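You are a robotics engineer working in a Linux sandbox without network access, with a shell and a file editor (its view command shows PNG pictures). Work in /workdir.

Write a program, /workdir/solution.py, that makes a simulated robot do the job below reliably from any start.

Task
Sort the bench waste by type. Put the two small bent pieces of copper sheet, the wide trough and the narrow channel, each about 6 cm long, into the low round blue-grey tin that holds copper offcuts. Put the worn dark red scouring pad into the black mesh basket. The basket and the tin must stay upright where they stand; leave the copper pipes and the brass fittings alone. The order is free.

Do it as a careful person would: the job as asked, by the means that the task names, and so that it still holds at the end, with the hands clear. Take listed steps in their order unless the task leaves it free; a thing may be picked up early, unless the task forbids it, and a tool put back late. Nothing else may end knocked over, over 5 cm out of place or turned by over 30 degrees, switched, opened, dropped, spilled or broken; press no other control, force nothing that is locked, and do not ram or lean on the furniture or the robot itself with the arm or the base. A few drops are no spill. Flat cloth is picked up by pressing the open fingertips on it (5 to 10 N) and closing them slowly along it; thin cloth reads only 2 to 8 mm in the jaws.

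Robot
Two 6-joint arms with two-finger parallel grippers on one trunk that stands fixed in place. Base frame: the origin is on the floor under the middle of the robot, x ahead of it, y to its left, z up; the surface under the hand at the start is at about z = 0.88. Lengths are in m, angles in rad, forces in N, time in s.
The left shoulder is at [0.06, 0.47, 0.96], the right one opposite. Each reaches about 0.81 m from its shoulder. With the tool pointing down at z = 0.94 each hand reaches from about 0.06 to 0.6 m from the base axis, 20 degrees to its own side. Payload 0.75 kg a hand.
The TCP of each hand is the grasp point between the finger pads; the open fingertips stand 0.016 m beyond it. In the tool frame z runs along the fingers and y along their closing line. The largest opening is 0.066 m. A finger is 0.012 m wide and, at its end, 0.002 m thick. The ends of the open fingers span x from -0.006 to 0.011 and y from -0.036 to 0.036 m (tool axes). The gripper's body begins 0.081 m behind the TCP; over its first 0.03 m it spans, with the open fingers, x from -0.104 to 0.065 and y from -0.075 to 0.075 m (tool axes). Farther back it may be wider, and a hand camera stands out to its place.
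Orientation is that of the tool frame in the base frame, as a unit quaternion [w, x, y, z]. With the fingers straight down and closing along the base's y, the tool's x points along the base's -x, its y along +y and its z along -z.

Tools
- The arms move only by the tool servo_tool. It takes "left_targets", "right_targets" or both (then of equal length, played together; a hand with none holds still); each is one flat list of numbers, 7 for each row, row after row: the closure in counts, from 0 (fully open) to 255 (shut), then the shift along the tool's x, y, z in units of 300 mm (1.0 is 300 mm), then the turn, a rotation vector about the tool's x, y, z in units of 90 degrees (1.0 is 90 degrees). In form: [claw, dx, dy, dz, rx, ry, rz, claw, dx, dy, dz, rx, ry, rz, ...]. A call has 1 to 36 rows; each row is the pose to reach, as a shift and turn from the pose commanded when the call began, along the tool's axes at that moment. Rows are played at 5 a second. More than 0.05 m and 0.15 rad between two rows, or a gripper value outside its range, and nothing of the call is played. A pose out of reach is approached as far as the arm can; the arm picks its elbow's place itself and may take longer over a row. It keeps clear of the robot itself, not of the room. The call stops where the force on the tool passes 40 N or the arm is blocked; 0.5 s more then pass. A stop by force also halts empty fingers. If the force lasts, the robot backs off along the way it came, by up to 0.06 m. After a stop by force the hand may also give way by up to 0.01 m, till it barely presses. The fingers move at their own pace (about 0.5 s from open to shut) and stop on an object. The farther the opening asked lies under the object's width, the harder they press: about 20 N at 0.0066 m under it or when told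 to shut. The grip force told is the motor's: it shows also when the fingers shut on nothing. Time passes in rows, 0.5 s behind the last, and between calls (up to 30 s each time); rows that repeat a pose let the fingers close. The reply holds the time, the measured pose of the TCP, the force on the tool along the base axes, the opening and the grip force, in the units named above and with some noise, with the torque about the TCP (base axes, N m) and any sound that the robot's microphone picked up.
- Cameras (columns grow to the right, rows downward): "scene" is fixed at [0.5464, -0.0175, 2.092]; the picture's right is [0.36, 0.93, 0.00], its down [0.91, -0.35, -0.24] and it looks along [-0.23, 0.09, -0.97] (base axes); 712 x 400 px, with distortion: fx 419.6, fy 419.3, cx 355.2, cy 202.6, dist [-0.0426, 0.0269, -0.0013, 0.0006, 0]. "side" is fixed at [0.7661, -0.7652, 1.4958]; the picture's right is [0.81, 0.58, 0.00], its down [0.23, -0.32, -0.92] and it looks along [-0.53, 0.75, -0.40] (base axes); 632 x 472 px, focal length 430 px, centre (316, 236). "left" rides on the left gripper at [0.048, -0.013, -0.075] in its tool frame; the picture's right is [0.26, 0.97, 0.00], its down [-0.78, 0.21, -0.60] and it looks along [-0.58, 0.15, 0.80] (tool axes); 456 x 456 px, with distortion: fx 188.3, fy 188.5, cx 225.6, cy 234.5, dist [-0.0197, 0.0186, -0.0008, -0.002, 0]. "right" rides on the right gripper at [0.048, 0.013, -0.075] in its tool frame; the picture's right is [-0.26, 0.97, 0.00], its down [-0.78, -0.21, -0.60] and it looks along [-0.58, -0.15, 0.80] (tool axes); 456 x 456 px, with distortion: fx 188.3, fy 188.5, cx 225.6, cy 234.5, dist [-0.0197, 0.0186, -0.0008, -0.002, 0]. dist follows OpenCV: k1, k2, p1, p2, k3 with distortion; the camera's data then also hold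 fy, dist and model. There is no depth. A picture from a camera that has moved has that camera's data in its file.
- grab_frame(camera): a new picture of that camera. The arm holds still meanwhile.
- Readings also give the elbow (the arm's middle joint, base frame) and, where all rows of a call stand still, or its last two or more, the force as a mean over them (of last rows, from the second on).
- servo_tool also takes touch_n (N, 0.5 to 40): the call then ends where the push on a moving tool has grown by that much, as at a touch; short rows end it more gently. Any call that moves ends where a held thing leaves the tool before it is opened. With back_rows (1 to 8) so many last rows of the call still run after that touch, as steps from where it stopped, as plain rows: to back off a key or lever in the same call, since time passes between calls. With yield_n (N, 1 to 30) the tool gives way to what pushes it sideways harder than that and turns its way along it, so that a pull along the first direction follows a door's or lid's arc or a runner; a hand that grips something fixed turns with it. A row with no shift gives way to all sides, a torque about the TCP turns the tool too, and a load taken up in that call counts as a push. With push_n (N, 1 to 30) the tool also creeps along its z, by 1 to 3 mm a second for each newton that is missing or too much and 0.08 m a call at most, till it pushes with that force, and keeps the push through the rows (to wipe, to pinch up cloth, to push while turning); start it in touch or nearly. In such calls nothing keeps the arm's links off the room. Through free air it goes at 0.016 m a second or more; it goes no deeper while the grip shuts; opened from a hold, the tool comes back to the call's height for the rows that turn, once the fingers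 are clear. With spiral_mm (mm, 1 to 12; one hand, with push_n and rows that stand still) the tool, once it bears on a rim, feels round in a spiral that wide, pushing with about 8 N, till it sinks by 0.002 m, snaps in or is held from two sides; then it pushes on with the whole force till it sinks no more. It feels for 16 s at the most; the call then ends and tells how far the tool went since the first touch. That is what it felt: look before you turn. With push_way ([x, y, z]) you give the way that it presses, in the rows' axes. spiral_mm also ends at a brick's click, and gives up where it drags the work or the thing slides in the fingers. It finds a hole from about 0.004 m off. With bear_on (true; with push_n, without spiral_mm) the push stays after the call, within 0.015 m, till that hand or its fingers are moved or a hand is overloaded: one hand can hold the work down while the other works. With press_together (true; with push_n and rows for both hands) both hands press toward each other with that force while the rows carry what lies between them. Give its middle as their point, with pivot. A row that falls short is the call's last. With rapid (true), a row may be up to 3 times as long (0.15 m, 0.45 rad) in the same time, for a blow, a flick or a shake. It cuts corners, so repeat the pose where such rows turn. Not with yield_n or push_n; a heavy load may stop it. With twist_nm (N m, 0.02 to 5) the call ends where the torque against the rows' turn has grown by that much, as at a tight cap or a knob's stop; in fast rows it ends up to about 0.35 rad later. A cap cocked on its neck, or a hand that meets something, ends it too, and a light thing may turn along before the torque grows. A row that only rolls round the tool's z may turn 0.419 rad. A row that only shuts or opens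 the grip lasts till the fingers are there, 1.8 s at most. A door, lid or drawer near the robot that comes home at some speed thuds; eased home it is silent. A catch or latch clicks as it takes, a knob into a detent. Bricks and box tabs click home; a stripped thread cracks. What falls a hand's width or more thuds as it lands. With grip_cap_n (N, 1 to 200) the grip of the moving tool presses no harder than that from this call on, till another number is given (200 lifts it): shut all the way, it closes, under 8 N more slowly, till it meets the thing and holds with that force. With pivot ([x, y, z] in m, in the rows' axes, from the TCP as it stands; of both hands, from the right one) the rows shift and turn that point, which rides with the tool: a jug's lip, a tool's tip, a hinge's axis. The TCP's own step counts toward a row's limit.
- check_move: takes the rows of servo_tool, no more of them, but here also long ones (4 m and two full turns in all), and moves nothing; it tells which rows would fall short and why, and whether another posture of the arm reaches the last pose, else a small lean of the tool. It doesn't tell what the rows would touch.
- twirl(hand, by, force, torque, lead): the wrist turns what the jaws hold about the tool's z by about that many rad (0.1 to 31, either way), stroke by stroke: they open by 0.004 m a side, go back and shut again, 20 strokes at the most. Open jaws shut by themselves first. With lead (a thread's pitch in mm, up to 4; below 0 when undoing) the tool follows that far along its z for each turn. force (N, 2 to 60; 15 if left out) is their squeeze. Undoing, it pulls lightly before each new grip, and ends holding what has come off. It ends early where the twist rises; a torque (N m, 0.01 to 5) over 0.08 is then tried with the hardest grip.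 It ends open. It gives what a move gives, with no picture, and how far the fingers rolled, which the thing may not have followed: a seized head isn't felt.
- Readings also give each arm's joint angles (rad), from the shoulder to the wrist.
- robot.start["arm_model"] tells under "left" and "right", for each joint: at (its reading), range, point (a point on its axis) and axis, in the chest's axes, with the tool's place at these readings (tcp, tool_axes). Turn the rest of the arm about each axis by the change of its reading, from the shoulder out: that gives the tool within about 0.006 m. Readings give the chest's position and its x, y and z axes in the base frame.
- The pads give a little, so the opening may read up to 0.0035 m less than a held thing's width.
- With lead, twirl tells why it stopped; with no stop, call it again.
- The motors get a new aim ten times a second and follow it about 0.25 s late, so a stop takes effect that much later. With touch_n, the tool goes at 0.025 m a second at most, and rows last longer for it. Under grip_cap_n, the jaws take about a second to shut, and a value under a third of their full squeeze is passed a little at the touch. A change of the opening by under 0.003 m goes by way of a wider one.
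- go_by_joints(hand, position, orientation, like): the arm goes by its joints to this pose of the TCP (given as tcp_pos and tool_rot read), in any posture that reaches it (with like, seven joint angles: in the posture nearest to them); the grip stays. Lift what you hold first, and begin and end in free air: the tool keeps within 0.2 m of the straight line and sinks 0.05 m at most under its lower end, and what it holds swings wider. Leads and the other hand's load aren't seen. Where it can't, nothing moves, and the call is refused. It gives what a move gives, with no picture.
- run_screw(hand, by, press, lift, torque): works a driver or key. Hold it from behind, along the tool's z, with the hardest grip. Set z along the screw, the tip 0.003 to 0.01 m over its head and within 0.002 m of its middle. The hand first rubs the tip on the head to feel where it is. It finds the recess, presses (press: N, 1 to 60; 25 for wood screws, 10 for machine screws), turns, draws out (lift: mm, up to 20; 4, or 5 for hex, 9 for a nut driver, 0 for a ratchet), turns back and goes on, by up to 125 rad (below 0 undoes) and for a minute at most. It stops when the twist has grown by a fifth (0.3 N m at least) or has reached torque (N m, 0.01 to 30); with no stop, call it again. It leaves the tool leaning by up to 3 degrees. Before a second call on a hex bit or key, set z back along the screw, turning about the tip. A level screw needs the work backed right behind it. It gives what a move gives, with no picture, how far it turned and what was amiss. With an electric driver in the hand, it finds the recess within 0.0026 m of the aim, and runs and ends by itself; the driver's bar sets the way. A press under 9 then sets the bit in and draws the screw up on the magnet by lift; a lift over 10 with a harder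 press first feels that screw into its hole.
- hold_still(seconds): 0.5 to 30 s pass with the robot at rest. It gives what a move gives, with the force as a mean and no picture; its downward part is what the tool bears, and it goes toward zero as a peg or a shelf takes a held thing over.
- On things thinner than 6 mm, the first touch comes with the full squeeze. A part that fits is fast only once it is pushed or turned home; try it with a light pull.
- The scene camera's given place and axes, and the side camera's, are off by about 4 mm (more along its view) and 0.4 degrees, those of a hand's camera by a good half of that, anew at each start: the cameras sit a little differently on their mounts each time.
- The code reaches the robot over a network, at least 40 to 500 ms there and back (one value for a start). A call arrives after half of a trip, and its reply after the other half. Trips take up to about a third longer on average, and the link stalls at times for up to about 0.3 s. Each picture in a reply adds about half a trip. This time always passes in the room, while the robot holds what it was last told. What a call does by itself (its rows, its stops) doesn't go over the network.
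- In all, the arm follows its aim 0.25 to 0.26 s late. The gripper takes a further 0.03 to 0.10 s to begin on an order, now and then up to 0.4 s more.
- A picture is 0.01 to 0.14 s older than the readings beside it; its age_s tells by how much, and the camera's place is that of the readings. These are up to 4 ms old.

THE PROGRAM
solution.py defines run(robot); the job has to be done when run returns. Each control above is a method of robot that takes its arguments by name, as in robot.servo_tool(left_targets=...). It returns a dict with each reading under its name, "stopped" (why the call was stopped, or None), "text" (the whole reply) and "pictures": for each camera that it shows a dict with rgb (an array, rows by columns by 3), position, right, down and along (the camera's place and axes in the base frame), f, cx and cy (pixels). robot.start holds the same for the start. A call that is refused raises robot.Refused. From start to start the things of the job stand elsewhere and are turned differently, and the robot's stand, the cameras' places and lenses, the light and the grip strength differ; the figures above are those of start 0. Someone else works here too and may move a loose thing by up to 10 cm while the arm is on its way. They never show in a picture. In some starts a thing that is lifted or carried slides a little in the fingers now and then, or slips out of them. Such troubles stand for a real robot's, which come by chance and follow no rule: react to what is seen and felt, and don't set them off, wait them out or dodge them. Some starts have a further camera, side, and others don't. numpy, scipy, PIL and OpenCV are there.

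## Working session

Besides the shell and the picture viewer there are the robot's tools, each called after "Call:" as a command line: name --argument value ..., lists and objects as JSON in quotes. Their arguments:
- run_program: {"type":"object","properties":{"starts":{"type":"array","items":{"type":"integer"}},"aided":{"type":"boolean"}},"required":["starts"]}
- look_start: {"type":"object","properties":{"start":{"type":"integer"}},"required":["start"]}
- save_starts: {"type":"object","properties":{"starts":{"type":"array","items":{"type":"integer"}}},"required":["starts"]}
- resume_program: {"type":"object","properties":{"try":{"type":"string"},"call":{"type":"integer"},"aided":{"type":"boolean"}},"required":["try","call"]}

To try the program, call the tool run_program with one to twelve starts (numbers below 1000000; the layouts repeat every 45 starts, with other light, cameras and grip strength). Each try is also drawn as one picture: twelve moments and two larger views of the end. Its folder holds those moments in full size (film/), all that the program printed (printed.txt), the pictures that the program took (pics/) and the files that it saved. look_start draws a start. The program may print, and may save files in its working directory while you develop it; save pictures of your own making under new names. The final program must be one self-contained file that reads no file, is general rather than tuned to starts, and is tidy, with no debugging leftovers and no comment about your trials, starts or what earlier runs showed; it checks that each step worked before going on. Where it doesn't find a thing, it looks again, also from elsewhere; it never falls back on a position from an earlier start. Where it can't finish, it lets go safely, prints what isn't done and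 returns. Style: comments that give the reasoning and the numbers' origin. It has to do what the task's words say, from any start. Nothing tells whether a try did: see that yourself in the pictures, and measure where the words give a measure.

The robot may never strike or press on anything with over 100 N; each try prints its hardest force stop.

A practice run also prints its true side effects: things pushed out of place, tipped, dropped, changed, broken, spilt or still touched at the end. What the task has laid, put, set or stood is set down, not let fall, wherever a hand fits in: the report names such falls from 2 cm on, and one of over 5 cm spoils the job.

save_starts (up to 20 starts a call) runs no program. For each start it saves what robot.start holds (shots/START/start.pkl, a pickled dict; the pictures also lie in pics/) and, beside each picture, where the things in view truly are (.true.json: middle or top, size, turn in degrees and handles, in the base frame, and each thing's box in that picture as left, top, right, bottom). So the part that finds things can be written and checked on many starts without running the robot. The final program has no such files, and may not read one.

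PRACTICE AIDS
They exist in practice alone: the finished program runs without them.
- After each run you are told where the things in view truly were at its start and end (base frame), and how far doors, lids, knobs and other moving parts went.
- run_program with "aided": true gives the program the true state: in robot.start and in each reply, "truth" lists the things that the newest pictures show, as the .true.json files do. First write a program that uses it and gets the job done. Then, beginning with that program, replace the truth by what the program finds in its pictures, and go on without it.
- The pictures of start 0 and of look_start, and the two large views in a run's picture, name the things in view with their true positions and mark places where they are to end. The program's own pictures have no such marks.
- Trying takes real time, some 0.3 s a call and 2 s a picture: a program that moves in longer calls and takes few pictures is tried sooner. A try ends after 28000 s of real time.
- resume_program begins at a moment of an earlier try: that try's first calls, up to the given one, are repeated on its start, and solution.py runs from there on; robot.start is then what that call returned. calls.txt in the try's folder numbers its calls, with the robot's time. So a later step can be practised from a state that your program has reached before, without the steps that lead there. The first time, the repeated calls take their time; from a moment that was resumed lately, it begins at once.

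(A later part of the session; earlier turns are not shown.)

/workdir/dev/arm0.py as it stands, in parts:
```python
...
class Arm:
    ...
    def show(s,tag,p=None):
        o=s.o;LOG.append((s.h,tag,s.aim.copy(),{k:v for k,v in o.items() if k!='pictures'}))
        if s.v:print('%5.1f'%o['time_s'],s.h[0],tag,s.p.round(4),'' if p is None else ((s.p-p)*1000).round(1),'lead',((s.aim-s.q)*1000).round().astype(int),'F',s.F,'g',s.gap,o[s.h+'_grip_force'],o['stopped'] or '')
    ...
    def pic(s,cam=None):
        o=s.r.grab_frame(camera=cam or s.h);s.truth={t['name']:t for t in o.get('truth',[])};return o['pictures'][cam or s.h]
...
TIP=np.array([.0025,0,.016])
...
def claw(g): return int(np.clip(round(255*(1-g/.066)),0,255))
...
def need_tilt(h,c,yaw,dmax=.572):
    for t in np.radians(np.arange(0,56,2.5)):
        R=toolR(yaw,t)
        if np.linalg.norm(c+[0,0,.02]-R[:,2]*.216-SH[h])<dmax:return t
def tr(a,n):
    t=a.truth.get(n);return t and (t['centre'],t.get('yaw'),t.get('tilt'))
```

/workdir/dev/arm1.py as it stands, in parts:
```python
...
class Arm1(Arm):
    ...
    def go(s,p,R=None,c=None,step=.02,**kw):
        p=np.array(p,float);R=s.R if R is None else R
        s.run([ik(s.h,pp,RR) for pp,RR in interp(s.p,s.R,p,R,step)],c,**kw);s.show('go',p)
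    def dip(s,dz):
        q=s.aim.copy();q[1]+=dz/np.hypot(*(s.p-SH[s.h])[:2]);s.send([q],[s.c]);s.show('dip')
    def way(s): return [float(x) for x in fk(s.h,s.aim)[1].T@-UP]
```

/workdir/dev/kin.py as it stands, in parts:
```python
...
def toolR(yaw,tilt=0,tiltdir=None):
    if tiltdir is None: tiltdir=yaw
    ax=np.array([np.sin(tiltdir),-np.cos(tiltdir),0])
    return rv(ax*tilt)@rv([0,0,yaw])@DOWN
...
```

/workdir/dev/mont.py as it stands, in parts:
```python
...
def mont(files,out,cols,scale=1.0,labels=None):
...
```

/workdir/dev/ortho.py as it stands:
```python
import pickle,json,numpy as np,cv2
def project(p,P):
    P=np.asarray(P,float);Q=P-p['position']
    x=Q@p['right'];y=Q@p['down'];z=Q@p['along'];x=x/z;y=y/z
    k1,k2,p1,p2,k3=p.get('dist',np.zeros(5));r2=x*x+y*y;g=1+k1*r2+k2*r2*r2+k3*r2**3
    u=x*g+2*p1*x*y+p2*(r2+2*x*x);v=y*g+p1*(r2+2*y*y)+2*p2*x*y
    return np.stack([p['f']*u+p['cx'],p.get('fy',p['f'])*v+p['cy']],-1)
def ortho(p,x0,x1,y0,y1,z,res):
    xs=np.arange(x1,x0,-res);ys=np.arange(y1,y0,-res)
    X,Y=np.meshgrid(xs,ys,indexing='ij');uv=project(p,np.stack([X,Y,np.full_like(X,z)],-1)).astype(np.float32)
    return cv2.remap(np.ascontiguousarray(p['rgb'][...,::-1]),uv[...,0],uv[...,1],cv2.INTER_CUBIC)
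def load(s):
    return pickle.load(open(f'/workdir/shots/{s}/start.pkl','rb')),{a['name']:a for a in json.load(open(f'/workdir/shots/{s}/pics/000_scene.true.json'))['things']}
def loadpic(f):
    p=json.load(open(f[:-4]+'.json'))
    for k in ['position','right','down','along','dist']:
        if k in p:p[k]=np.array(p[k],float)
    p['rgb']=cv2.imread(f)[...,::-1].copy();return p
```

```bash
cd /workdir; cut -c1-170 runs/011*/log.txt || ls runs
```

```text
== copper channel
  piece seen [ 0.5319 -0.0602  0.88  ] 0.0563 0.018
tilt 20.000000000000032 tcp z at touch 0.8987973035091569
  8.4 r go [ 0.4845 -0.1008  0.9514] [0.3 0.8 5.5] lead [  0 -47  10   4 -11  -1] F [18.2, 16.2, 2.3] g 0.03 0.0 
 10.0 r go [ 0.4823 -0.1028  0.91  ] [-1.9 -1.2 -5.9] lead [  0   2  10  -2 -11   0] F [4.2, 3.1, 6.2] g 0.03 0.1 
 11.2 r dip [ 0.4815 -0.1037  0.9032]  lead [ 1  1  2 -3 -3  2] F [-6.2, -5.6, 1.8] g 0.03 0.0 
 12.4 r dip [ 0.4816 -0.104   0.9007]  lead [ 1  3  3 -3 -4  1] F [0.2, 0.3, 4.9] g 0.03 0.1 
 13.5 r dip [ 0.4812 -0.1044  0.8977]  lead [ 1  4  6 -2 -9  2] F [-15.0, -13.0, 0.9] g 0.03 0.0 
 14.7 r dip [ 0.4814 -0.1043  0.8975]  lead [  2   8  12  -4 -15   3] F [-16.9, -13.1, 5.0] g 0.03 0.0 
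 15.8 r dip [ 0.4815 -0.1044  0.8975]  lead [  2  15  12  -4 -15   3] F [-7.2, -5.7, 10.7] g 0.0297 0.0 
 17.0 r dip [ 0.4817 -0.1044  0.8974]  lead [  2  21  12  -3 -15   2] F [-11.9, -9.4, 11.5] g 0.0296 0.1 
 18.2 r dip [ 0.4815 -0.1045  0.8971]  lead [  2  29  11  -3 -14   1] F [-10.3, -7.0, 17.7] g 0.0296 0.1 
 19.3 r dip [ 0.4816 -0.1045  0.8971]  lead [  1  35  12   0 -15  -3] F [-9.1, -7.5, 19.9] g 0.0298 0.0 
 20.9 r go [ 0.4863 -0.1006  0.9429] [2.1 1.  7. ] lead [  2 -48 -13   0   4  -5] F [-1.5, -2.2, -9.3] g 0.0302 0.0 
 22.4 r go [ 0.4834 -0.1013  0.9105] [-0.8  0.3 -5.4] lead [  1   0  10   0 -11  -2] F [4.8, 2.6, 5.0] g 0.0302 0.1 
 24.4 r grip [ 0.4835 -0.1013  0.9044]  lead [ 1 -5 -2  1  9 -2] F [3.8, 2.9, 6.0] g 0.0302 0.0 
 26.4 r grip [ 0.4833 -0.1017  0.8979]  lead [  2 -14 -10  -1  21  -1] F [0.3, -0.2, 7.3] g 0.0299 0.2 
 28.3 r grip [ 0.4833 -0.1017  0.8978]  lead [  2 -13 -12   0  24  -2] F [1.9, 0.7, 8.2] g 0.0302 0.4 
 30.1 r go [ 0.4823 -0.1026  0.951 ] [-1.9 -1.   5.1] lead [  1 -47 -13  -1   4   1] F [-1.0, -1.3, -9.7] g 0.0302 0.0 
 31.9 r go [ 0.5292 -0.0627  0.9388] [-0.3 -0.4 -7.1] lead [  1   2 -13  -4   4   3] F [-22.0, -19.2, -5.8] g 0.004 0.1 
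  piece seen [ 0.5307 -0.0601  0.88  ] 0.0562 0.0185
 33.9 r go [ 0.5297 -0.0625  0.9149] [ 1.4 -0.4 -1. ] lead [  3 -40  10  -4 -11   5] F [18.4, 15.5, 1.9] g 0.004 0.1 
 35.8 r grip [ 0.53   -0.0621  0.9062]  lead [  3 -39 -23  -3  29   5] F [16.6, 13.6, 2.8] g 0.004 0.0 
 37.8 r grip [ 0.5304 -0.062   0.9034]  lead [  3 -30 -51  -5  62   7] F [19.0, 14.6, 8.4] g 0.004 0.0 
([0.533, -0.06, 0.884], 103.0, 1)
 42.5 r go [ 0.4882 -0.0972  0.8979] [ 3.1  4.1 -5.5] lead [  1 -48  10  -2 -11   0] F [17.4, 14.8, 4.3] g 0.0039 0.0 
([0.533, -0.06, 0.884], 103.0, 1)
 44.7 r go [ 0.4863 -0.0987  0.9528] [-1.9 -1.5 -5.1] lead [  0 -34 -13  -2   4  -5] F [-15.8, -13.4, -4.4] g 0.0041 0.1 
([0.533, -0.06, 0.884], 103.0, 1)
== copper trough
  piece seen [ 0.6073 -0.0609  0.88  ] 0.0653 0.0386
tilt 34.999999999999986 tcp z at touch 0.8994157735084853
 50.1 r go [ 0.602  -0.0662  0.9436] [ 0.4 -1.1 -0.9] lead [  1   2 -13   4   4  -2] F [-22.7, -19.0, -5.5] g 0.003 0.1 
  piece seen [ 0.6074 -0.0617  0.88  ] 0.0649 0.0381
 52.2 r go [ 0.6006 -0.0644  0.9114] [-1.1  1.6 -3.1] lead [ -3 -11  10   4 -11  -5] F [11.1, 7.0, 3.9] g 0.003 0.0 
 54.1 r grip [ 0.6011 -0.0638  0.9047]  lead [ -4 -12 -15   7  26  -8] F [6.0, 4.1, 5.3] g 0.003 0.1 
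 56.0 r grip [ 0.6028 -0.0628  0.8989]  lead [ -3 -17 -31   3  61  -4] F [6.8, 5.0, 9.3] g 0.003 0.1 
([0.607, -0.064, 0.884], -88.0, 27)
 60.8 r go [ 0.5587 -0.0951  0.8993] [4.1 3.5 0.4] lead [ -3 -50  10   4 -11  -5] F [16.5, 12.5, 8.7] g 0.003 0.0 
([0.566, -0.096, 0.884], -88.0, 27)
 63.2 r go [ 0.5549 -0.0964  0.9422] [ -3.8  -1.3 -17.1] lead [ -3 -50 -13   4   4  -5] F [-10.2, -7.2, -5.7] g 0.003 0.0 
([0.563, -0.098, 0.884], -88.0, 27)
```

```bash
cd /workdir; cat >> dev/arm1.py <<'E'
    def land(s,n=9):
        v=s.v;s.v=False
        for k in range(n):
            z=s.p[2];s.dip(.004)
            if z-s.p[2]<.0012 and k>0:break
        s.v=v;s.show('landed')
E
cat > solution.py <<'E'
import sys
sys.path.insert(0,'/workdir/dev')
from arm1 import *
EDGE=np.array([.008,0,.016])
def run(robot):
    a=Arm1(robot,'right');T={t['name']:t for t in robot.start['truth']};a.v=False
    s=robot.start['pictures']['side'];p=np.array([.42,-.45,1.2]);v=p-s['position'];yaw=np.arctan2(v[1],v[0])
    a.go(p,toolR(yaw,.3,0),c=claw(.028),hold=3);a.pic('side');pickle.dump((a.p,a.R),open('f1.pkl','wb'))
    a.go(p,toolR(yaw-np.pi/2,.3,0),hold=3);a.pic('side');pickle.dump((a.p,a.R),open('f2.pkl','wb'))
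    a.go([.4,-.3,1.0],toolR(.5))
    for n in ['copper channel','copper trough','scouring pad']:
      for d,turn in [((-.03,-.03),0),((-.02,.03),0),((.04,0),.5)]:
        print('==',n,d,turn);a.pic('scene')
        c=np.array((a.truth.get(n) or T[n])['centre']);c[2]=.88;r=c-SH['right'];yaw=np.arctan2(r[1],r[0])
        R=toolR(yaw,max(.1,need_tilt('right',c+[0,0,.03],yaw)));pad='pad' in n
        a.go(c+[0,0,.06]-R@TIP,R,c=claw(.035 if pad else .003));c=(see_pad if pad else see_piece)(a,c)[0];c[2]=.892 if pad else .88
        print(a.truth[n].get('corners') or tr(a,n))
        a.go(c+[0,0,.018]-R@EDGE,R);a.land(5 if pad else 9);p0=a.p.copy()
        a.go(a.p+[*d,0],Rz(turn)@a.R,step=.004,push_n=2,push_way=a.way());a.show('dragged');a.pic()
        a.go(a.p+[0,0,.06]);a.pic();print(a.truth[n].get('corners') or tr(a,n),(a.p-p0).round(3))
E
```

```text
(no output)
```

Call:
run_program --starts '[12]' --aided true

```text
start 12: the program crashed; ended at 52 s after 52 calls; force stops 0; side effects: none; picture: runs/012_start12/film.png
truly, at the start (base frame, m): copper trough middle [0.582, -0.071, 0.884], turned -82.0 degrees; scrap tin middle [0.364, -0.281, 0.903], turned 113.0 degrees; copper channel middle [0.513, -0.135, 0.884], turned 169.0 degrees; scouring pad middle [0.332, -0.097, 0.886]; waste paper basket middle [0.404, 0.268, 1.025], turned -84.0 degrees; wire brush middle [0.31, 0.57, 0.9], turned -88.0 degrees; pipe offcut middle [0.348, -0.288, 0.887], turned 113.0 degrees; pipe offcut middle [0.363, -0.281, 0.887], turned 113.0 degrees; pipe offcut middle [0.379, -0.274, 0.887], turned 113.0 degrees; copper boiler plate middle [0.549, 0.51, 0.883], turned -90.0 degrees; steel parts tray middle [0.59, -0.61, 0.891], turned 0.0 degrees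; steel cab side middle [0.547, 0.68, 0.881], turned -90.0 degrees; pressure gauge middle [0.602, -0.267, 0.89], turned -89.0 degrees; bent copper pipe middle [0.61, -0.333, 0.887], turned -90.0 degrees; pen middle [0.35, -0.83, 0.885], turned -85.0 degrees; timer dial middle [0.671, 0.536, 0.918], turned to 0.0 degrees (shut 0.0, open 120.0)
truly, at the end (base frame, m): copper trough middle [0.582, -0.071, 0.884], turned -82.0 degrees; scrap tin middle [0.364, -0.281, 0.903], turned 113.0 degrees; copper channel middle [0.513, -0.135, 0.884], turned 169.0 degrees; scouring pad middle [0.332, -0.097, 0.886]; waste paper basket middle [0.404, 0.268, 1.025], turned -84.0 degrees; wire brush middle [0.31, 0.57, 0.9], turned -88.0 degrees; steel parts tray middle [0.59, -0.61, 0.891], turned 0.0 degrees; union nut on the bent pipe middle [0.575, -0.314, 0.885], turned -90.0 degrees; pipe offcut middle [0.363, -0.281, 0.887], turned 113.0 degrees; pipe offcut middle [0.348, -0.288, 0.887], turned 113.0 degrees; pipe offcut middle [0.379, -0.274, 0.887], turned 113.0 degrees; copper boiler plate middle [0.549, 0.51, 0.883], turned -90.0 degrees; bent copper pipe middle [0.61, -0.333, 0.887], turned -90.0 degrees; union nut on the gauge pipe middle [0.533, -0.256, 0.886], turned -89.0 degrees; pressure gauge middle [0.602, -0.267, 0.89], turned -89.0 degrees; thick copper pipe middle [0.594, -0.245, 0.887], turned -90.0 degrees
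truly, parts that move: timer dial turns from 0 (shut) to 120 (open) degrees: 0 at the start, 0 to 0 on the way, 0 at the end
Traceback (most recent call last):
  File "solution.py", line 19, in run
    a.go(a.p+[*d,0],Rz(turn)@a.R,step=.004,push_n=2,push_way=a.way());a.show('dragged');a.pic()
    ~~~~^^^^^^^^^^^^^^^^^^^^^^^^^^^^^^^^^^^^^^^^^^^^^^^^^^^^^^^^^^^^^
  File "/workdir/dev/arm1.py", line 28, in go
    s.run([ik(s.h,pp,RR) for pp,RR in interp(s.p,s.R,p,R,step)],c,**kw);s.show('go',p)
    ~~~~~^^^^^^^^^^^^^^^^^^^^^^^^^^^^^^^^^^^^^^^^^^^^^^^^^^^^^^^^^^^^^^
  File "/workdir/dev/arm1.py", line 14, in run
    dq=q-q0;lo,hi=band(s.h,q)
       ~^~~
TypeError: unsupported operand type(s) for -: 'NoneType' and 'float'
```

```bash
cd /workdir; cut -c1-150 runs/012*/log.txt | grep -v -e seen -e '^ *[0-9.]* r dragged'; python3 - <<'E'
import sys;sys.path.insert(0,'dev')
from ortho import *;from mont import mont;import glob
F=sorted(glob.glob('runs/012*/pics/*side.png'))[1:3];ims=[]
for f,k,ax in zip(F,['f1','f2'],[1,0]):
    p=loadpic(f);t,R=pickle.load(open(glob.glob(f'runs/012*/{k}.pkl')[0],'rb'))
    U,V=np.meshgrid(np.arange(-.08,.08,.00025),np.arange(-.11,.03,.00025))
    uv=project(p,t+U[...,None]*R[:,ax]+V[...,None]*R[:,2]).astype(np.float32)
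    im=cv2.remap(np.clip((p['rgb'][...,::-1]/255.)**.6*255,0,255).astype(np.uint8),uv[...,0],uv[...,1],cv2.INTER_CUBIC)
    im[::40,::4]=(0,255,0);im[::4,::40]=(0,255,0);im[440,:]=(0,0,255);im[:,320]=(0,0,255);ims.append(im)
mont(ims,'view/a.png',2,1,['y across, 10mm grid','x across'])
E
```

```text
== copper channel (-0.03, -0.03) 0
([0.513, -0.135, 0.884], 169.0, 1)
([0.513, -0.135, 0.884], 169.0, 1) [-0.037 -0.031  0.045]
== copper channel (-0.02, 0.03) 0
([0.513, -0.135, 0.884], 169.0, 1)
([0.513, -0.135, 0.884], 169.0, 1) [-0.003  0.     0.053]
== copper channel (0.04, 0) 0.5
([0.513, -0.135, 0.884], 169.0, 1)
```

View /workdir/view/a.png

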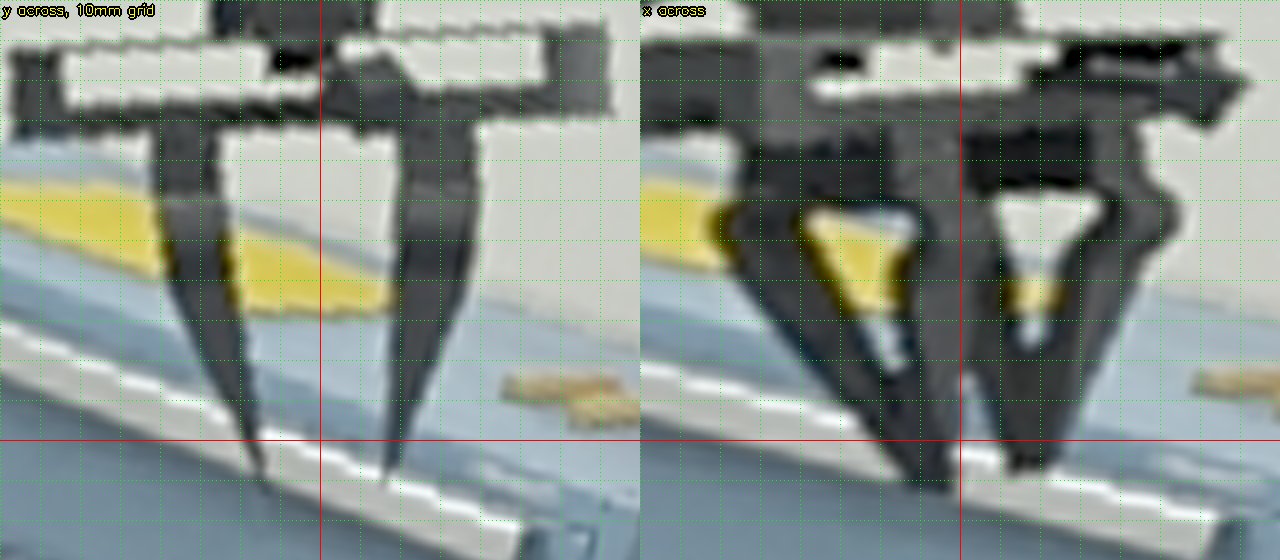

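```bash
cd /workdir; ls; ls dev runs; cat dev/kin.py; cat dev/arm1.py
```

```text
dev
pics
runs
shots
solution.py
start0
view
dev:
__pycache__
arm0.py
arm1.py
body.py
crop.py
kin.py
mont.py
ortho.py

runs:
003_start0
004_start0
005_start3
006_start0
007_start0
008_start0
009_start15
009_start8
010_start12
011_start1
012_start12
import numpy as np,time,pickle
from scipy.spatial.transform import Rotation as Rot
def quat2R(q): return Rot.from_quat([q[1],q[2],q[3],q[0]]).as_matrix()
def R2quat(R):
    q=Rot.from_matrix(R).as_quat(); return [float(q[3]),float(q[0]),float(q[1]),float(q[2])]
def rv(v): return Rot.from_rotvec(v).as_matrix()
def logR(R): return Rot.from_matrix(R).as_rotvec()
DOWN=np.diag([-1.,1,-1])
def toolR(yaw,tilt=0,tiltdir=None):
    if tiltdir is None: tiltdir=yaw
    ax=np.array([np.sin(tiltdir),-np.cos(tiltdir),0])
    return rv(ax*tilt)@rv([0,0,yaw])@DOWN
def Rx(a):c,s=np.cos(a),np.sin(a);return np.array([[1,0,0],[0,c,-s],[0,s,c]])
def Ry(a):c,s=np.cos(a),np.sin(a);return np.array([[c,0,s],[0,1,0],[-s,0,c]])
def Rz(a):c,s=np.cos(a),np.sin(a);return np.array([[c,-s,0],[s,c,0],[0,0,1]])
M=np.array([[0,0,1.],[0,1,0],[-1,0,0]])
L1,L2,L3,OFF=0.30585,0.3,0.19974,0.19595
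SH={'left':np.array([.06,.47,.96]),'right':np.array([.06,-.47,.96])}
def canon(h,q):
    q=np.array(q)[[0,1,3,4,5,6]]
    return q*([-1,1,1,-1,1,-1] if h=='left' else 1)
def fk(h,q):
    B=Rz(q[0]);e=SH[h]+B@Ry(q[1]+OFF)@[0,0,L1];F=B@Ry(q[1]+q[2]-np.pi/2);w=e+F[:,0]*L2
    R=F@Rx(q[3])@Ry(q[4])@Rx(q[5])@M
    return w+R[:,2]*L3,R
def ik(h,p,R):
    w=p-R[:,2]*L3-SH[h];d=np.linalg.norm(w)
    if d>L1+L2:return None
    q1=np.arctan2(w[1],w[0]);el=np.arctan2(w[2],np.hypot(w[0],w[1]))
    a=np.arccos((L1*L1+d*d-L2*L2)/(2*L1*d));b=np.pi-np.arccos((L1*L1+L2*L2-d*d)/(2*L1*L2))
    q2=np.pi/2-el-a-OFF;q3=b+OFF
    W=(Rz(q1)@Ry(q2+q3-np.pi/2)).T@R@M.T
    return np.array([q1,q2,q3,np.arctan2(W[1,0],-W[2,0]),np.arccos(np.clip(W[0,0],-1,1)),np.arctan2(W[0,1],W[0,2])])
LOG=[]
class A:
    def __init__(s,robot,h):
        s.r=robot;s.h=h;s.p=np.array([0.3,0.47 if h=='left' else -0.47,1.16]);s.R=DOWN.copy();s.c=0;s.v=True
    def go(s,p,R=None,c=None,step=0.03,hold=0,**kw):
        p=np.array(p,float);R=s.R if R is None else R;c=s.c if c is None else c
        d=s.R.T@(p-s.p);w=logR(s.R.T@R)
        n=int(max(1,np.ceil(np.linalg.norm(d)/step),np.ceil(np.linalg.norm(w)/0.12)))
        rows=[]
        for k in list(range(1,n+1))+[n]*hold: rows+=[c]+list(d*k/n/0.3)+list(w*k/n/(np.pi/2))
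        o=s.r.servo_tool(**{s.h+'_targets':[float(x) for x in rows]},**kw)
        s.p,s.R,s.c=p,R,c;s.o=o
        qc=ik(s.h,p,R);qm=canon(s.h,o[s.h+'_joint angles'])
        s.pm=np.array(o[s.h+'_tcp_pos']);s.Rm=quat2R(o[s.h+'_tool_rot'])
        LOG.append((s.h,p,R,o))
        if s.v:print('%5.1f'%o['time_s'],s.h[0],'cmd',p.round(3),'e',((s.pm-p)*1000).round(1),'dq',None if qc is None else ((qm-qc)*1000).round().astype(int),'F',o[s.h+'_ft_force'],'g',o[s.h+'_finger_gap'],o[s.h+'_grip_force'],o['stopped'] or '')
        return o
def frames(h,q):
    B=Rz(q[0]);e=SH[h]+B@Ry(q[1]+OFF)@[0,0,L1];F=B@Ry(q[1]+q[2]-np.pi/2);w=e+F[:,0]*L2
    G=F@Rx(q[3]);R=G@Ry(q[4])@Rx(q[5])@M
    return [SH[h],SH[h],e,w,w,w],[np.array([0,0,1.]),B[:,1],B[:,1],F[:,0],G[:,1],R[:,2]],w+R[:,2]*L3,R
def jac(h,q):
    P,Ax,p,R=frames(h,q)
    return np.array([np.r_[np.cross(a,p-o),a] for o,a in zip(P,Ax)]).T
def grav(h,q):
    P,Ax,p,R=frames(h,q)
    ms=[(1,.8,(P[1]*.3+P[2]*.7)),(2,.3,P[2]*.65+P[3]*.35),(3,.36,P[2]*.15+P[3]*.85),(4,.11,P[3]+.045*R[:,2]),(5,.6,P[3]+.1*R[:,2]-.02*R[:,0])]
    return np.array([sum(np.cross(c-P[j],[0,0,-9.81*m])@Ax[j] for k,m,c in ms if k>=j) for j in range(6)])
from arm0 import *
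import builtins
_f=open('log.txt','w')
def say(*a): builtins.print(*a,file=_f,flush=True)
import arm0;arm0.print=say;print=say
def band(h,q):
    g=grav(h,q)[1]
    return np.array([-.003,-.0062*g-.002,-.013,-.004,-.011,-.005]),np.array([.003,.002,.010,.004,.004,.005])
class Arm1(Arm):
    def run(s,path,c=None,hold=0,**kw):
        c=s.c if c is None else c
        q0=start=s.q;lead=s.aim-s.q;aims=[]
        for q in path:
            dq=q-q0;lo,hi=band(s.h,q)
            lead=lead+(np.where(dq>0,hi,lo)-lead)*(1-np.exp(-abs(dq)/.006));aims.append(q+lead);q0=q
        out=[];prev=s.aim
        for q in aims:
            (p0,R0),(p1,R1)=fk(s.h,prev),fk(s.h,q);n=int(np.ceil(max(np.linalg.norm(p1-p0)/.04,np.linalg.norm(logR(R0.T@R1))/.13,1e-6)))
            out+=[prev+(q-prev)*k/n for k in range(1,n+1)];prev=q
        aims=out+out[-1:]*hold
        for k in range(0,len(aims),36):
            s.send(aims[k:k+36],[c]*len(aims[k:k+36]),**kw)
            if s.o['stopped']:s.aim=s.q.copy();return
        s.raw=s.aim-s.q
        s.aim=s.q+np.where(abs(s.q-start)>.015,lead,np.clip(s.aim-s.q,lo,hi))
    def go(s,p,R=None,c=None,step=.02,**kw):
        p=np.array(p,float);R=s.R if R is None else R
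        s.run([ik(s.h,pp,RR) for pp,RR in interp(s.p,s.R,p,R,step)],c,**kw);s.show('go',p)
    def dip(s,dz):
        q=s.aim.copy();q[1]+=dz/np.hypot(*(s.p-SH[s.h])[:2]);s.send([q],[s.c]);s.show('dip')
    def way(s): return [float(x) for x in fk(s.h,s.aim)[1].T@-UP]
    def land(s,n=9):
        v=s.v;s.v=False
        for k in range(n):
            z=s.p[2];s.dip(.004)
            if z-s.p[2]<.0012 and k>0:break
        s.v=v;s.show('landed')
```

```bash
cd /workdir; cat dev/arm0.py; cat dev/body.py; cat dev/ortho.py; cat dev/mont.py dev/crop.py; cat solution.py
```

```text
from kin import *
UP=np.array([0,0,1.])
def interp(p0,R0,p1,R1,step=0.02,turn=0.1):
    w=logR(R0.T@R1);n=int(max(1,np.ceil(np.linalg.norm(p1-p0)/step),np.ceil(np.linalg.norm(w)/turn)))
    return [(p0+(p1-p0)*k/n,R0@rv(w*k/n)) for k in range(1,n+1)]
def band(h,q):
    g=grav(h,q)[1]
    lo=np.array([-.003,-.0055*g-.003,-.014,-.004,-.012,-.004]);hi=np.array([.003,-.003,.010,.004,.004,.004])
    return lo,hi
class Arm:
    def __init__(s,robot,h):
        s.r=robot;s.h=h;s.c=0;s.read(robot.start);s.aim=ik(h,np.array([0.3,SH[h][1],1.16]),DOWN);s.v=True
    def read(s,o):
        s.o=o;s.p=np.array(o[s.h+'_tcp_pos']);s.R=quat2R(o[s.h+'_tool_rot']);s.q=ik(s.h,s.p,s.R)
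        s.gap=o[s.h+'_finger_gap'];s.F=o[s.h+'_ft_force']
    def show(s,tag,p=None):
        o=s.o;LOG.append((s.h,tag,s.aim.copy(),{k:v for k,v in o.items() if k!='pictures'}))
        if s.v:print('%5.1f'%o['time_s'],s.h[0],tag,s.p.round(4),'' if p is None else ((s.p-p)*1000).round(1),'lead',((s.aim-s.q)*1000).round().astype(int),'F',s.F,'g',s.gap,o[s.h+'_grip_force'],o['stopped'] or '')
    def send(s,aims,claws,**kw):
        p0,R0=fk(s.h,s.aim);rows=[]
        for q,c in zip(aims,claws):
            p,R=fk(s.h,q);rows+=[c]+list(R0.T@(p-p0)/.3)+list(logR(R0.T@R)/(np.pi/2))
        s.read(s.r.servo_tool(**{s.h+'_targets':[float(x) for x in rows]},**kw));s.aim=aims[-1];s.c=claws[-1]
    def go(s,p,R=None,c=None,step=.02,hold=0,**kw):
        p=np.array(p,float);R=s.R if R is None else R;c=s.c if c is None else c
        q0=s.q;lead=s.aim-s.q;aims=[]
        for pp,RR in interp(s.p,s.R,p,R,step):
            q=ik(s.h,pp,RR);dq=q-q0;lo,hi=band(s.h,q)
            lead=lead+(np.where(dq>0,hi,lo)-lead)*(1-np.exp(-abs(dq)/.006));aims.append(q+lead);q0=q
        aims+=aims[-1:]*hold
        for k in range(0,len(aims),36): s.send(aims[k:k+36],[c]*len(aims[k:k+36]),**kw)
        s.show('go',p)
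    def grip(s,claws,**kw):
        s.send([s.aim]*len(claws),claws,**kw);s.show('grip')
    def sync(s,p=None,R=None):
        p=s.p if p is None else np.array(p);R=s.R if R is None else R
        q=ik(s.h,p,R);lo,hi=band(s.h,q);s.aim=q+(lo+hi)/2;pp,RR=fk(s.h,s.aim)
        s.read(s.r.go_by_joints(hand=s.h,position=[float(x) for x in pp],orientation=R2quat(RR),like=list(s.o[s.h+'_joint angles'])));s.show('sync',p)
    def pic(s,cam=None):
        o=s.r.grab_frame(camera=cam or s.h);s.truth={t['name']:t for t in o.get('truth',[])};return o['pictures'][cam or s.h]
import cv2
from ortho import project,ortho
TIP=np.array([.0025,0,.016])
def see_pad(a,c):
    p=a.pic();res=.001;im=ortho(p,c[0]-.1,c[0]+.1,c[1]-.1,c[1]+.1,.890,res).astype(int)
    m=((im[...,2]-im[...,0]>12)&(im[...,2]>1.35*im[...,1])).astype(np.uint8)
    m=cv2.morphologyEx(m,cv2.MORPH_CLOSE,np.ones((5,5)));m=cv2.morphologyEx(m,cv2.MORPH_OPEN,np.ones((5,5)))
    k=max(cv2.findContours(m,0,1)[0],key=cv2.contourArea);B=cv2.boxPoints(cv2.minAreaRect(k))
    C=np.c_[c[0]+.1-B[:,1]*res,c[1]+.1-B[:,0]*res,np.full(4,.886)]
    e,f=sorted([C[1]-C[0],C[2]-C[1]],key=np.linalg.norm)[::-1]
    print('  pad seen',C.mean(0).round(4),np.linalg.norm(e).round(4),np.linalg.norm(f).round(4))
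    e=e/np.linalg.norm(e)
    if e@(c-SH[a.h])<0:e=-e
    return C.mean(0),e
def claw(g): return int(np.clip(round(255*(1-g/.066)),0,255))
def resync(a):
    if a.o['stopped']: a.aim=a.q.copy()
def see_piece(a,c):
    p=a.pic();res=.0005;im=ortho(p,c[0]-.06,c[0]+.06,c[1]-.06,c[1]+.06,.884,res).astype(float)
    m=((im[...,2]-im[...,0])/(im[...,2]+im[...,0]+30)>.03).astype(np.uint8)
    m=cv2.morphologyEx(m,cv2.MORPH_CLOSE,np.ones((5,5)));m=cv2.morphologyEx(m,cv2.MORPH_OPEN,np.ones((9,9)))
    ks=[k for k in cv2.findContours(m,0,1)[0] if cv2.contourArea(k)>1200]
    k=min(ks,key=lambda k:np.linalg.norm(k.mean((0,1))-120));B=cv2.boxPoints(cv2.minAreaRect(k))
    C=np.c_[c[0]+.06-B[:,1]*res,c[1]+.06-B[:,0]*res,np.full(4,.88)]
    e,f=sorted([C[1]-C[0],C[2]-C[1]],key=np.linalg.norm)[::-1]
    print('  piece seen',C.mean(0).round(4),np.linalg.norm(e).round(4),np.linalg.norm(f).round(4))
    w=np.linalg.norm(f);e=e/np.linalg.norm(e)
    if e@(c-SH[a.h])<0:e=-e
    return C.mean(0),np.arctan2(e[1],e[0]),w
def need_tilt(h,c,yaw,dmax=.572):
    for t in np.radians(np.arange(0,56,2.5)):
        R=toolR(yaw,t)
        if np.linalg.norm(c+[0,0,.02]-R[:,2]*.216-SH[h])<dmax:return t
def tr(a,n):
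    t=a.truth.get(n);return t and (t['centre'],t.get('yaw'),t.get('tilt'))
from kin import *
# boxes: (frame, lo, hi)
BOX=[('U',(-.012,-.012,.05),(.012,.012,.27)),('U',(-.02,-.04,.26),(.08,.04,.32)),
('F',(-.02,-.045,-.02),(.06,.045,.02)),('F',(.06,-.012,-.012),(.19,.012,.012)),('F',(.18,-.02,-.02),(.2,.02,.02)),
('G',(.2,-.025,-.02),(.315,.025,.02)),
('T',(-.02,-.03,-.21),(.02,.03,-.11)),('T',(-.025,-.075,-.111),(.025,.075,-.081)),('T',(-.104,-.021,-.125),(-.06,.021,-.081)),('T',(.04,0,-.095),(.065,.026,-.07))]
def linkframes(h,q):
    B=Rz(q[0]);U=B@Ry(q[1]);e=SH[h]+U@[.05955,0,.3];F=B@Ry(q[1]+q[2]-np.pi/2);G=F@Rx(q[3]);p,R=fk(h,q)
    return {'U':(SH[h],U),'F':(e,F),'G':(e,G),'T':(p,R)}
import pickle,json,numpy as np,cv2
def project(p,P):
    P=np.asarray(P,float);Q=P-p['position']
    x=Q@p['right'];y=Q@p['down'];z=Q@p['along'];x=x/z;y=y/z
    k1,k2,p1,p2,k3=p.get('dist',np.zeros(5));r2=x*x+y*y;g=1+k1*r2+k2*r2*r2+k3*r2**3
    u=x*g+2*p1*x*y+p2*(r2+2*x*x);v=y*g+p1*(r2+2*y*y)+2*p2*x*y
    return np.stack([p['f']*u+p['cx'],p.get('fy',p['f'])*v+p['cy']],-1)
def ortho(p,x0,x1,y0,y1,z,res):
    xs=np.arange(x1,x0,-res);ys=np.arange(y1,y0,-res)
    X,Y=np.meshgrid(xs,ys,indexing='ij');uv=project(p,np.stack([X,Y,np.full_like(X,z)],-1)).astype(np.float32)
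    return cv2.remap(np.ascontiguousarray(p['rgb'][...,::-1]),uv[...,0],uv[...,1],cv2.INTER_CUBIC)
def load(s):
    return pickle.load(open(f'/workdir/shots/{s}/start.pkl','rb')),{a['name']:a for a in json.load(open(f'/workdir/shots/{s}/pics/000_scene.true.json'))['things']}
def loadpic(f):
    p=json.load(open(f[:-4]+'.json'))
    for k in ['position','right','down','along','dist']:
        if k in p:p[k]=np.array(p[k],float)
    p['rgb']=cv2.imread(f)[...,::-1].copy();return p
import sys,cv2,numpy as np
def mont(files,out,cols,scale=1.0,labels=None):
    ims=[]
    for i,f in enumerate(files):
        im=cv2.imread(f) if isinstance(f,str) else f
        if im is None: continue
        im=cv2.resize(im,None,fx=scale,fy=scale,interpolation=cv2.INTER_AREA if scale<1 else cv2.INTER_CUBIC)
        l=labels[i] if labels else (f if isinstance(f,str) else str(i))
        cv2.putText(im,l[-40:],(3,14),0,0.45,(0,0,0),3);cv2.putText(im,l[-40:],(3,14),0,0.45,(0,255,255),1)
        ims.append(im)
    h=max(i.shape[0] for i in ims);w=max(i.shape[1] for i in ims)
    rows=(len(ims)+cols-1)//cols
    M=np.zeros((rows*h,cols*w,3),np.uint8)
    for k,im in enumerate(ims):
        M[(k//cols)*h:(k//cols)*h+im.shape[0],(k%cols)*w:(k%cols)*w+im.shape[1]]=im
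    cv2.imwrite(out,M)
if __name__=='__main__':
    mont(sys.argv[4:],sys.argv[1],int(sys.argv[2]),float(sys.argv[3]))
# montage of a run's pictures, with the fixed cameras cropped round a point
import sys,glob;sys.path.insert(0,'/workdir/dev')
from ortho import *;from mont import mont
run=sys.argv[1];c=np.array(eval(sys.argv[2]));half=float(sys.argv[3]);cols=int(sys.argv[4]);S=int(sys.argv[5]) if len(sys.argv)>5 else 340
lo,hi=(int(sys.argv[6]),int(sys.argv[7])) if len(sys.argv)>7 else (1,9999)
ims=[];L=[]
for f in sorted(glob.glob(glob.glob(f'/workdir/runs/{run}*')[0]+'/pics/*.png')):
    n=f.split('/')[-1][:-4]
    if not lo<=int(n.split('_')[0])<=hi:continue
    p=loadpic(f);im=p['rgb'][...,::-1]
    if 'side' in n or 'scene' in n:
        u,v=project(p,c);r=half*p['f']/((c-p['position'])@p['along'])
        Mx=np.array([[S/2/r,0,-(u-r)*S/2/r],[0,S/2/r,-(v-r)*S/2/r]]);im=cv2.warpAffine(np.ascontiguousarray(im),Mx,(S,S),flags=cv2.INTER_CUBIC)
    else: im=cv2.resize(np.ascontiguousarray(im[30:330,78:378]),(S,S),interpolation=cv2.INTER_CUBIC)
    ims.append(im);L.append(n)
mont(ims,'/workdir/view/a.png',cols,1,L)
import sys
sys.path.insert(0,'/workdir/dev')
from arm1 import *
EDGE=np.array([.008,0,.016])
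def run(robot):
    a=Arm1(robot,'right');T={t['name']:t for t in robot.start['truth']};a.v=False
    s=robot.start['pictures']['side'];p=np.array([.42,-.45,1.2]);v=p-s['position'];yaw=np.arctan2(v[1],v[0])
    a.go(p,toolR(yaw,.3,0),c=claw(.028),hold=3);a.pic('side');pickle.dump((a.p,a.R),open('f1.pkl','wb'))
    a.go(p,toolR(yaw-np.pi/2,.3,0),hold=3);a.pic('side');pickle.dump((a.p,a.R),open('f2.pkl','wb'))
    a.go([.4,-.3,1.0],toolR(.5))
    for n in ['copper channel','copper trough','scouring pad']:
      for d,turn in [((-.03,-.03),0),((-.02,.03),0),((.04,0),.5)]:
        print('==',n,d,turn);a.pic('scene')
        c=np.array((a.truth.get(n) or T[n])['centre']);c[2]=.88;r=c-SH['right'];yaw=np.arctan2(r[1],r[0])
        R=toolR(yaw,max(.1,need_tilt('right',c+[0,0,.03],yaw)));pad='pad' in n
        a.go(c+[0,0,.06]-R@TIP,R,c=claw(.035 if pad else .003));c=(see_pad if pad else see_piece)(a,c)[0];c[2]=.892 if pad else .88
        print(a.truth[n].get('corners') or tr(a,n))
        a.go(c+[0,0,.018]-R@EDGE,R);a.land(5 if pad else 9);p0=a.p.copy()
        a.go(a.p+[*d,0],Rz(turn)@a.R,step=.004,push_n=2,push_way=a.way());a.show('dragged');a.pic()
        a.go(a.p+[0,0,.06]);a.pic();print(a.truth[n].get('corners') or tr(a,n),(a.p-p0).round(3))
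```

```bash
cd /workdir; cat runs/012_start12/log.txt | cut -c1-220; ls runs/012_start12/pics; python3 dev/mont.py view/a.png 4 0.8 $(ls runs/012_start12/pics/*right.png | sed -n 2,13p)
```

```text
== copper channel (-0.03, -0.03) 0
  piece seen [ 0.4859 -0.1033  0.88  ] 0.0544 0.0175
([0.513, -0.135, 0.884], 169.0, 1)
([0.513, -0.135, 0.884], 169.0, 1) [-0.037 -0.031  0.045]
== copper channel (-0.02, 0.03) 0
  piece seen [ 0.4846 -0.0935  0.88  ] 0.0553 0.0181
([0.513, -0.135, 0.884], 169.0, 1)
([0.513, -0.135, 0.884], 169.0, 1) [-0.003  0.     0.053]
== copper channel (0.04, 0) 0.5
  piece seen [ 0.4807 -0.0922  0.88  ] 0.0554 0.0182
([0.513, -0.135, 0.884], 169.0, 1)
000_left.json
000_left.png
000_right.json
000_right.png
000_scene.json
000_scene.png
000_side.json
000_side.png
003_side.json
003_side.png
005_side.json
005_side.png
007_scene.json
007_scene.png
009_right.json
009_right.png
023_right.json
023_right.png
025_right.json
025_right.png
026_scene.json
026_scene.png
028_right.json
028_right.png
042_right.json
042_right.png
044_right.json
044_right.png
045_scene.json
045_scene.png
047_right.json
047_right.png
```

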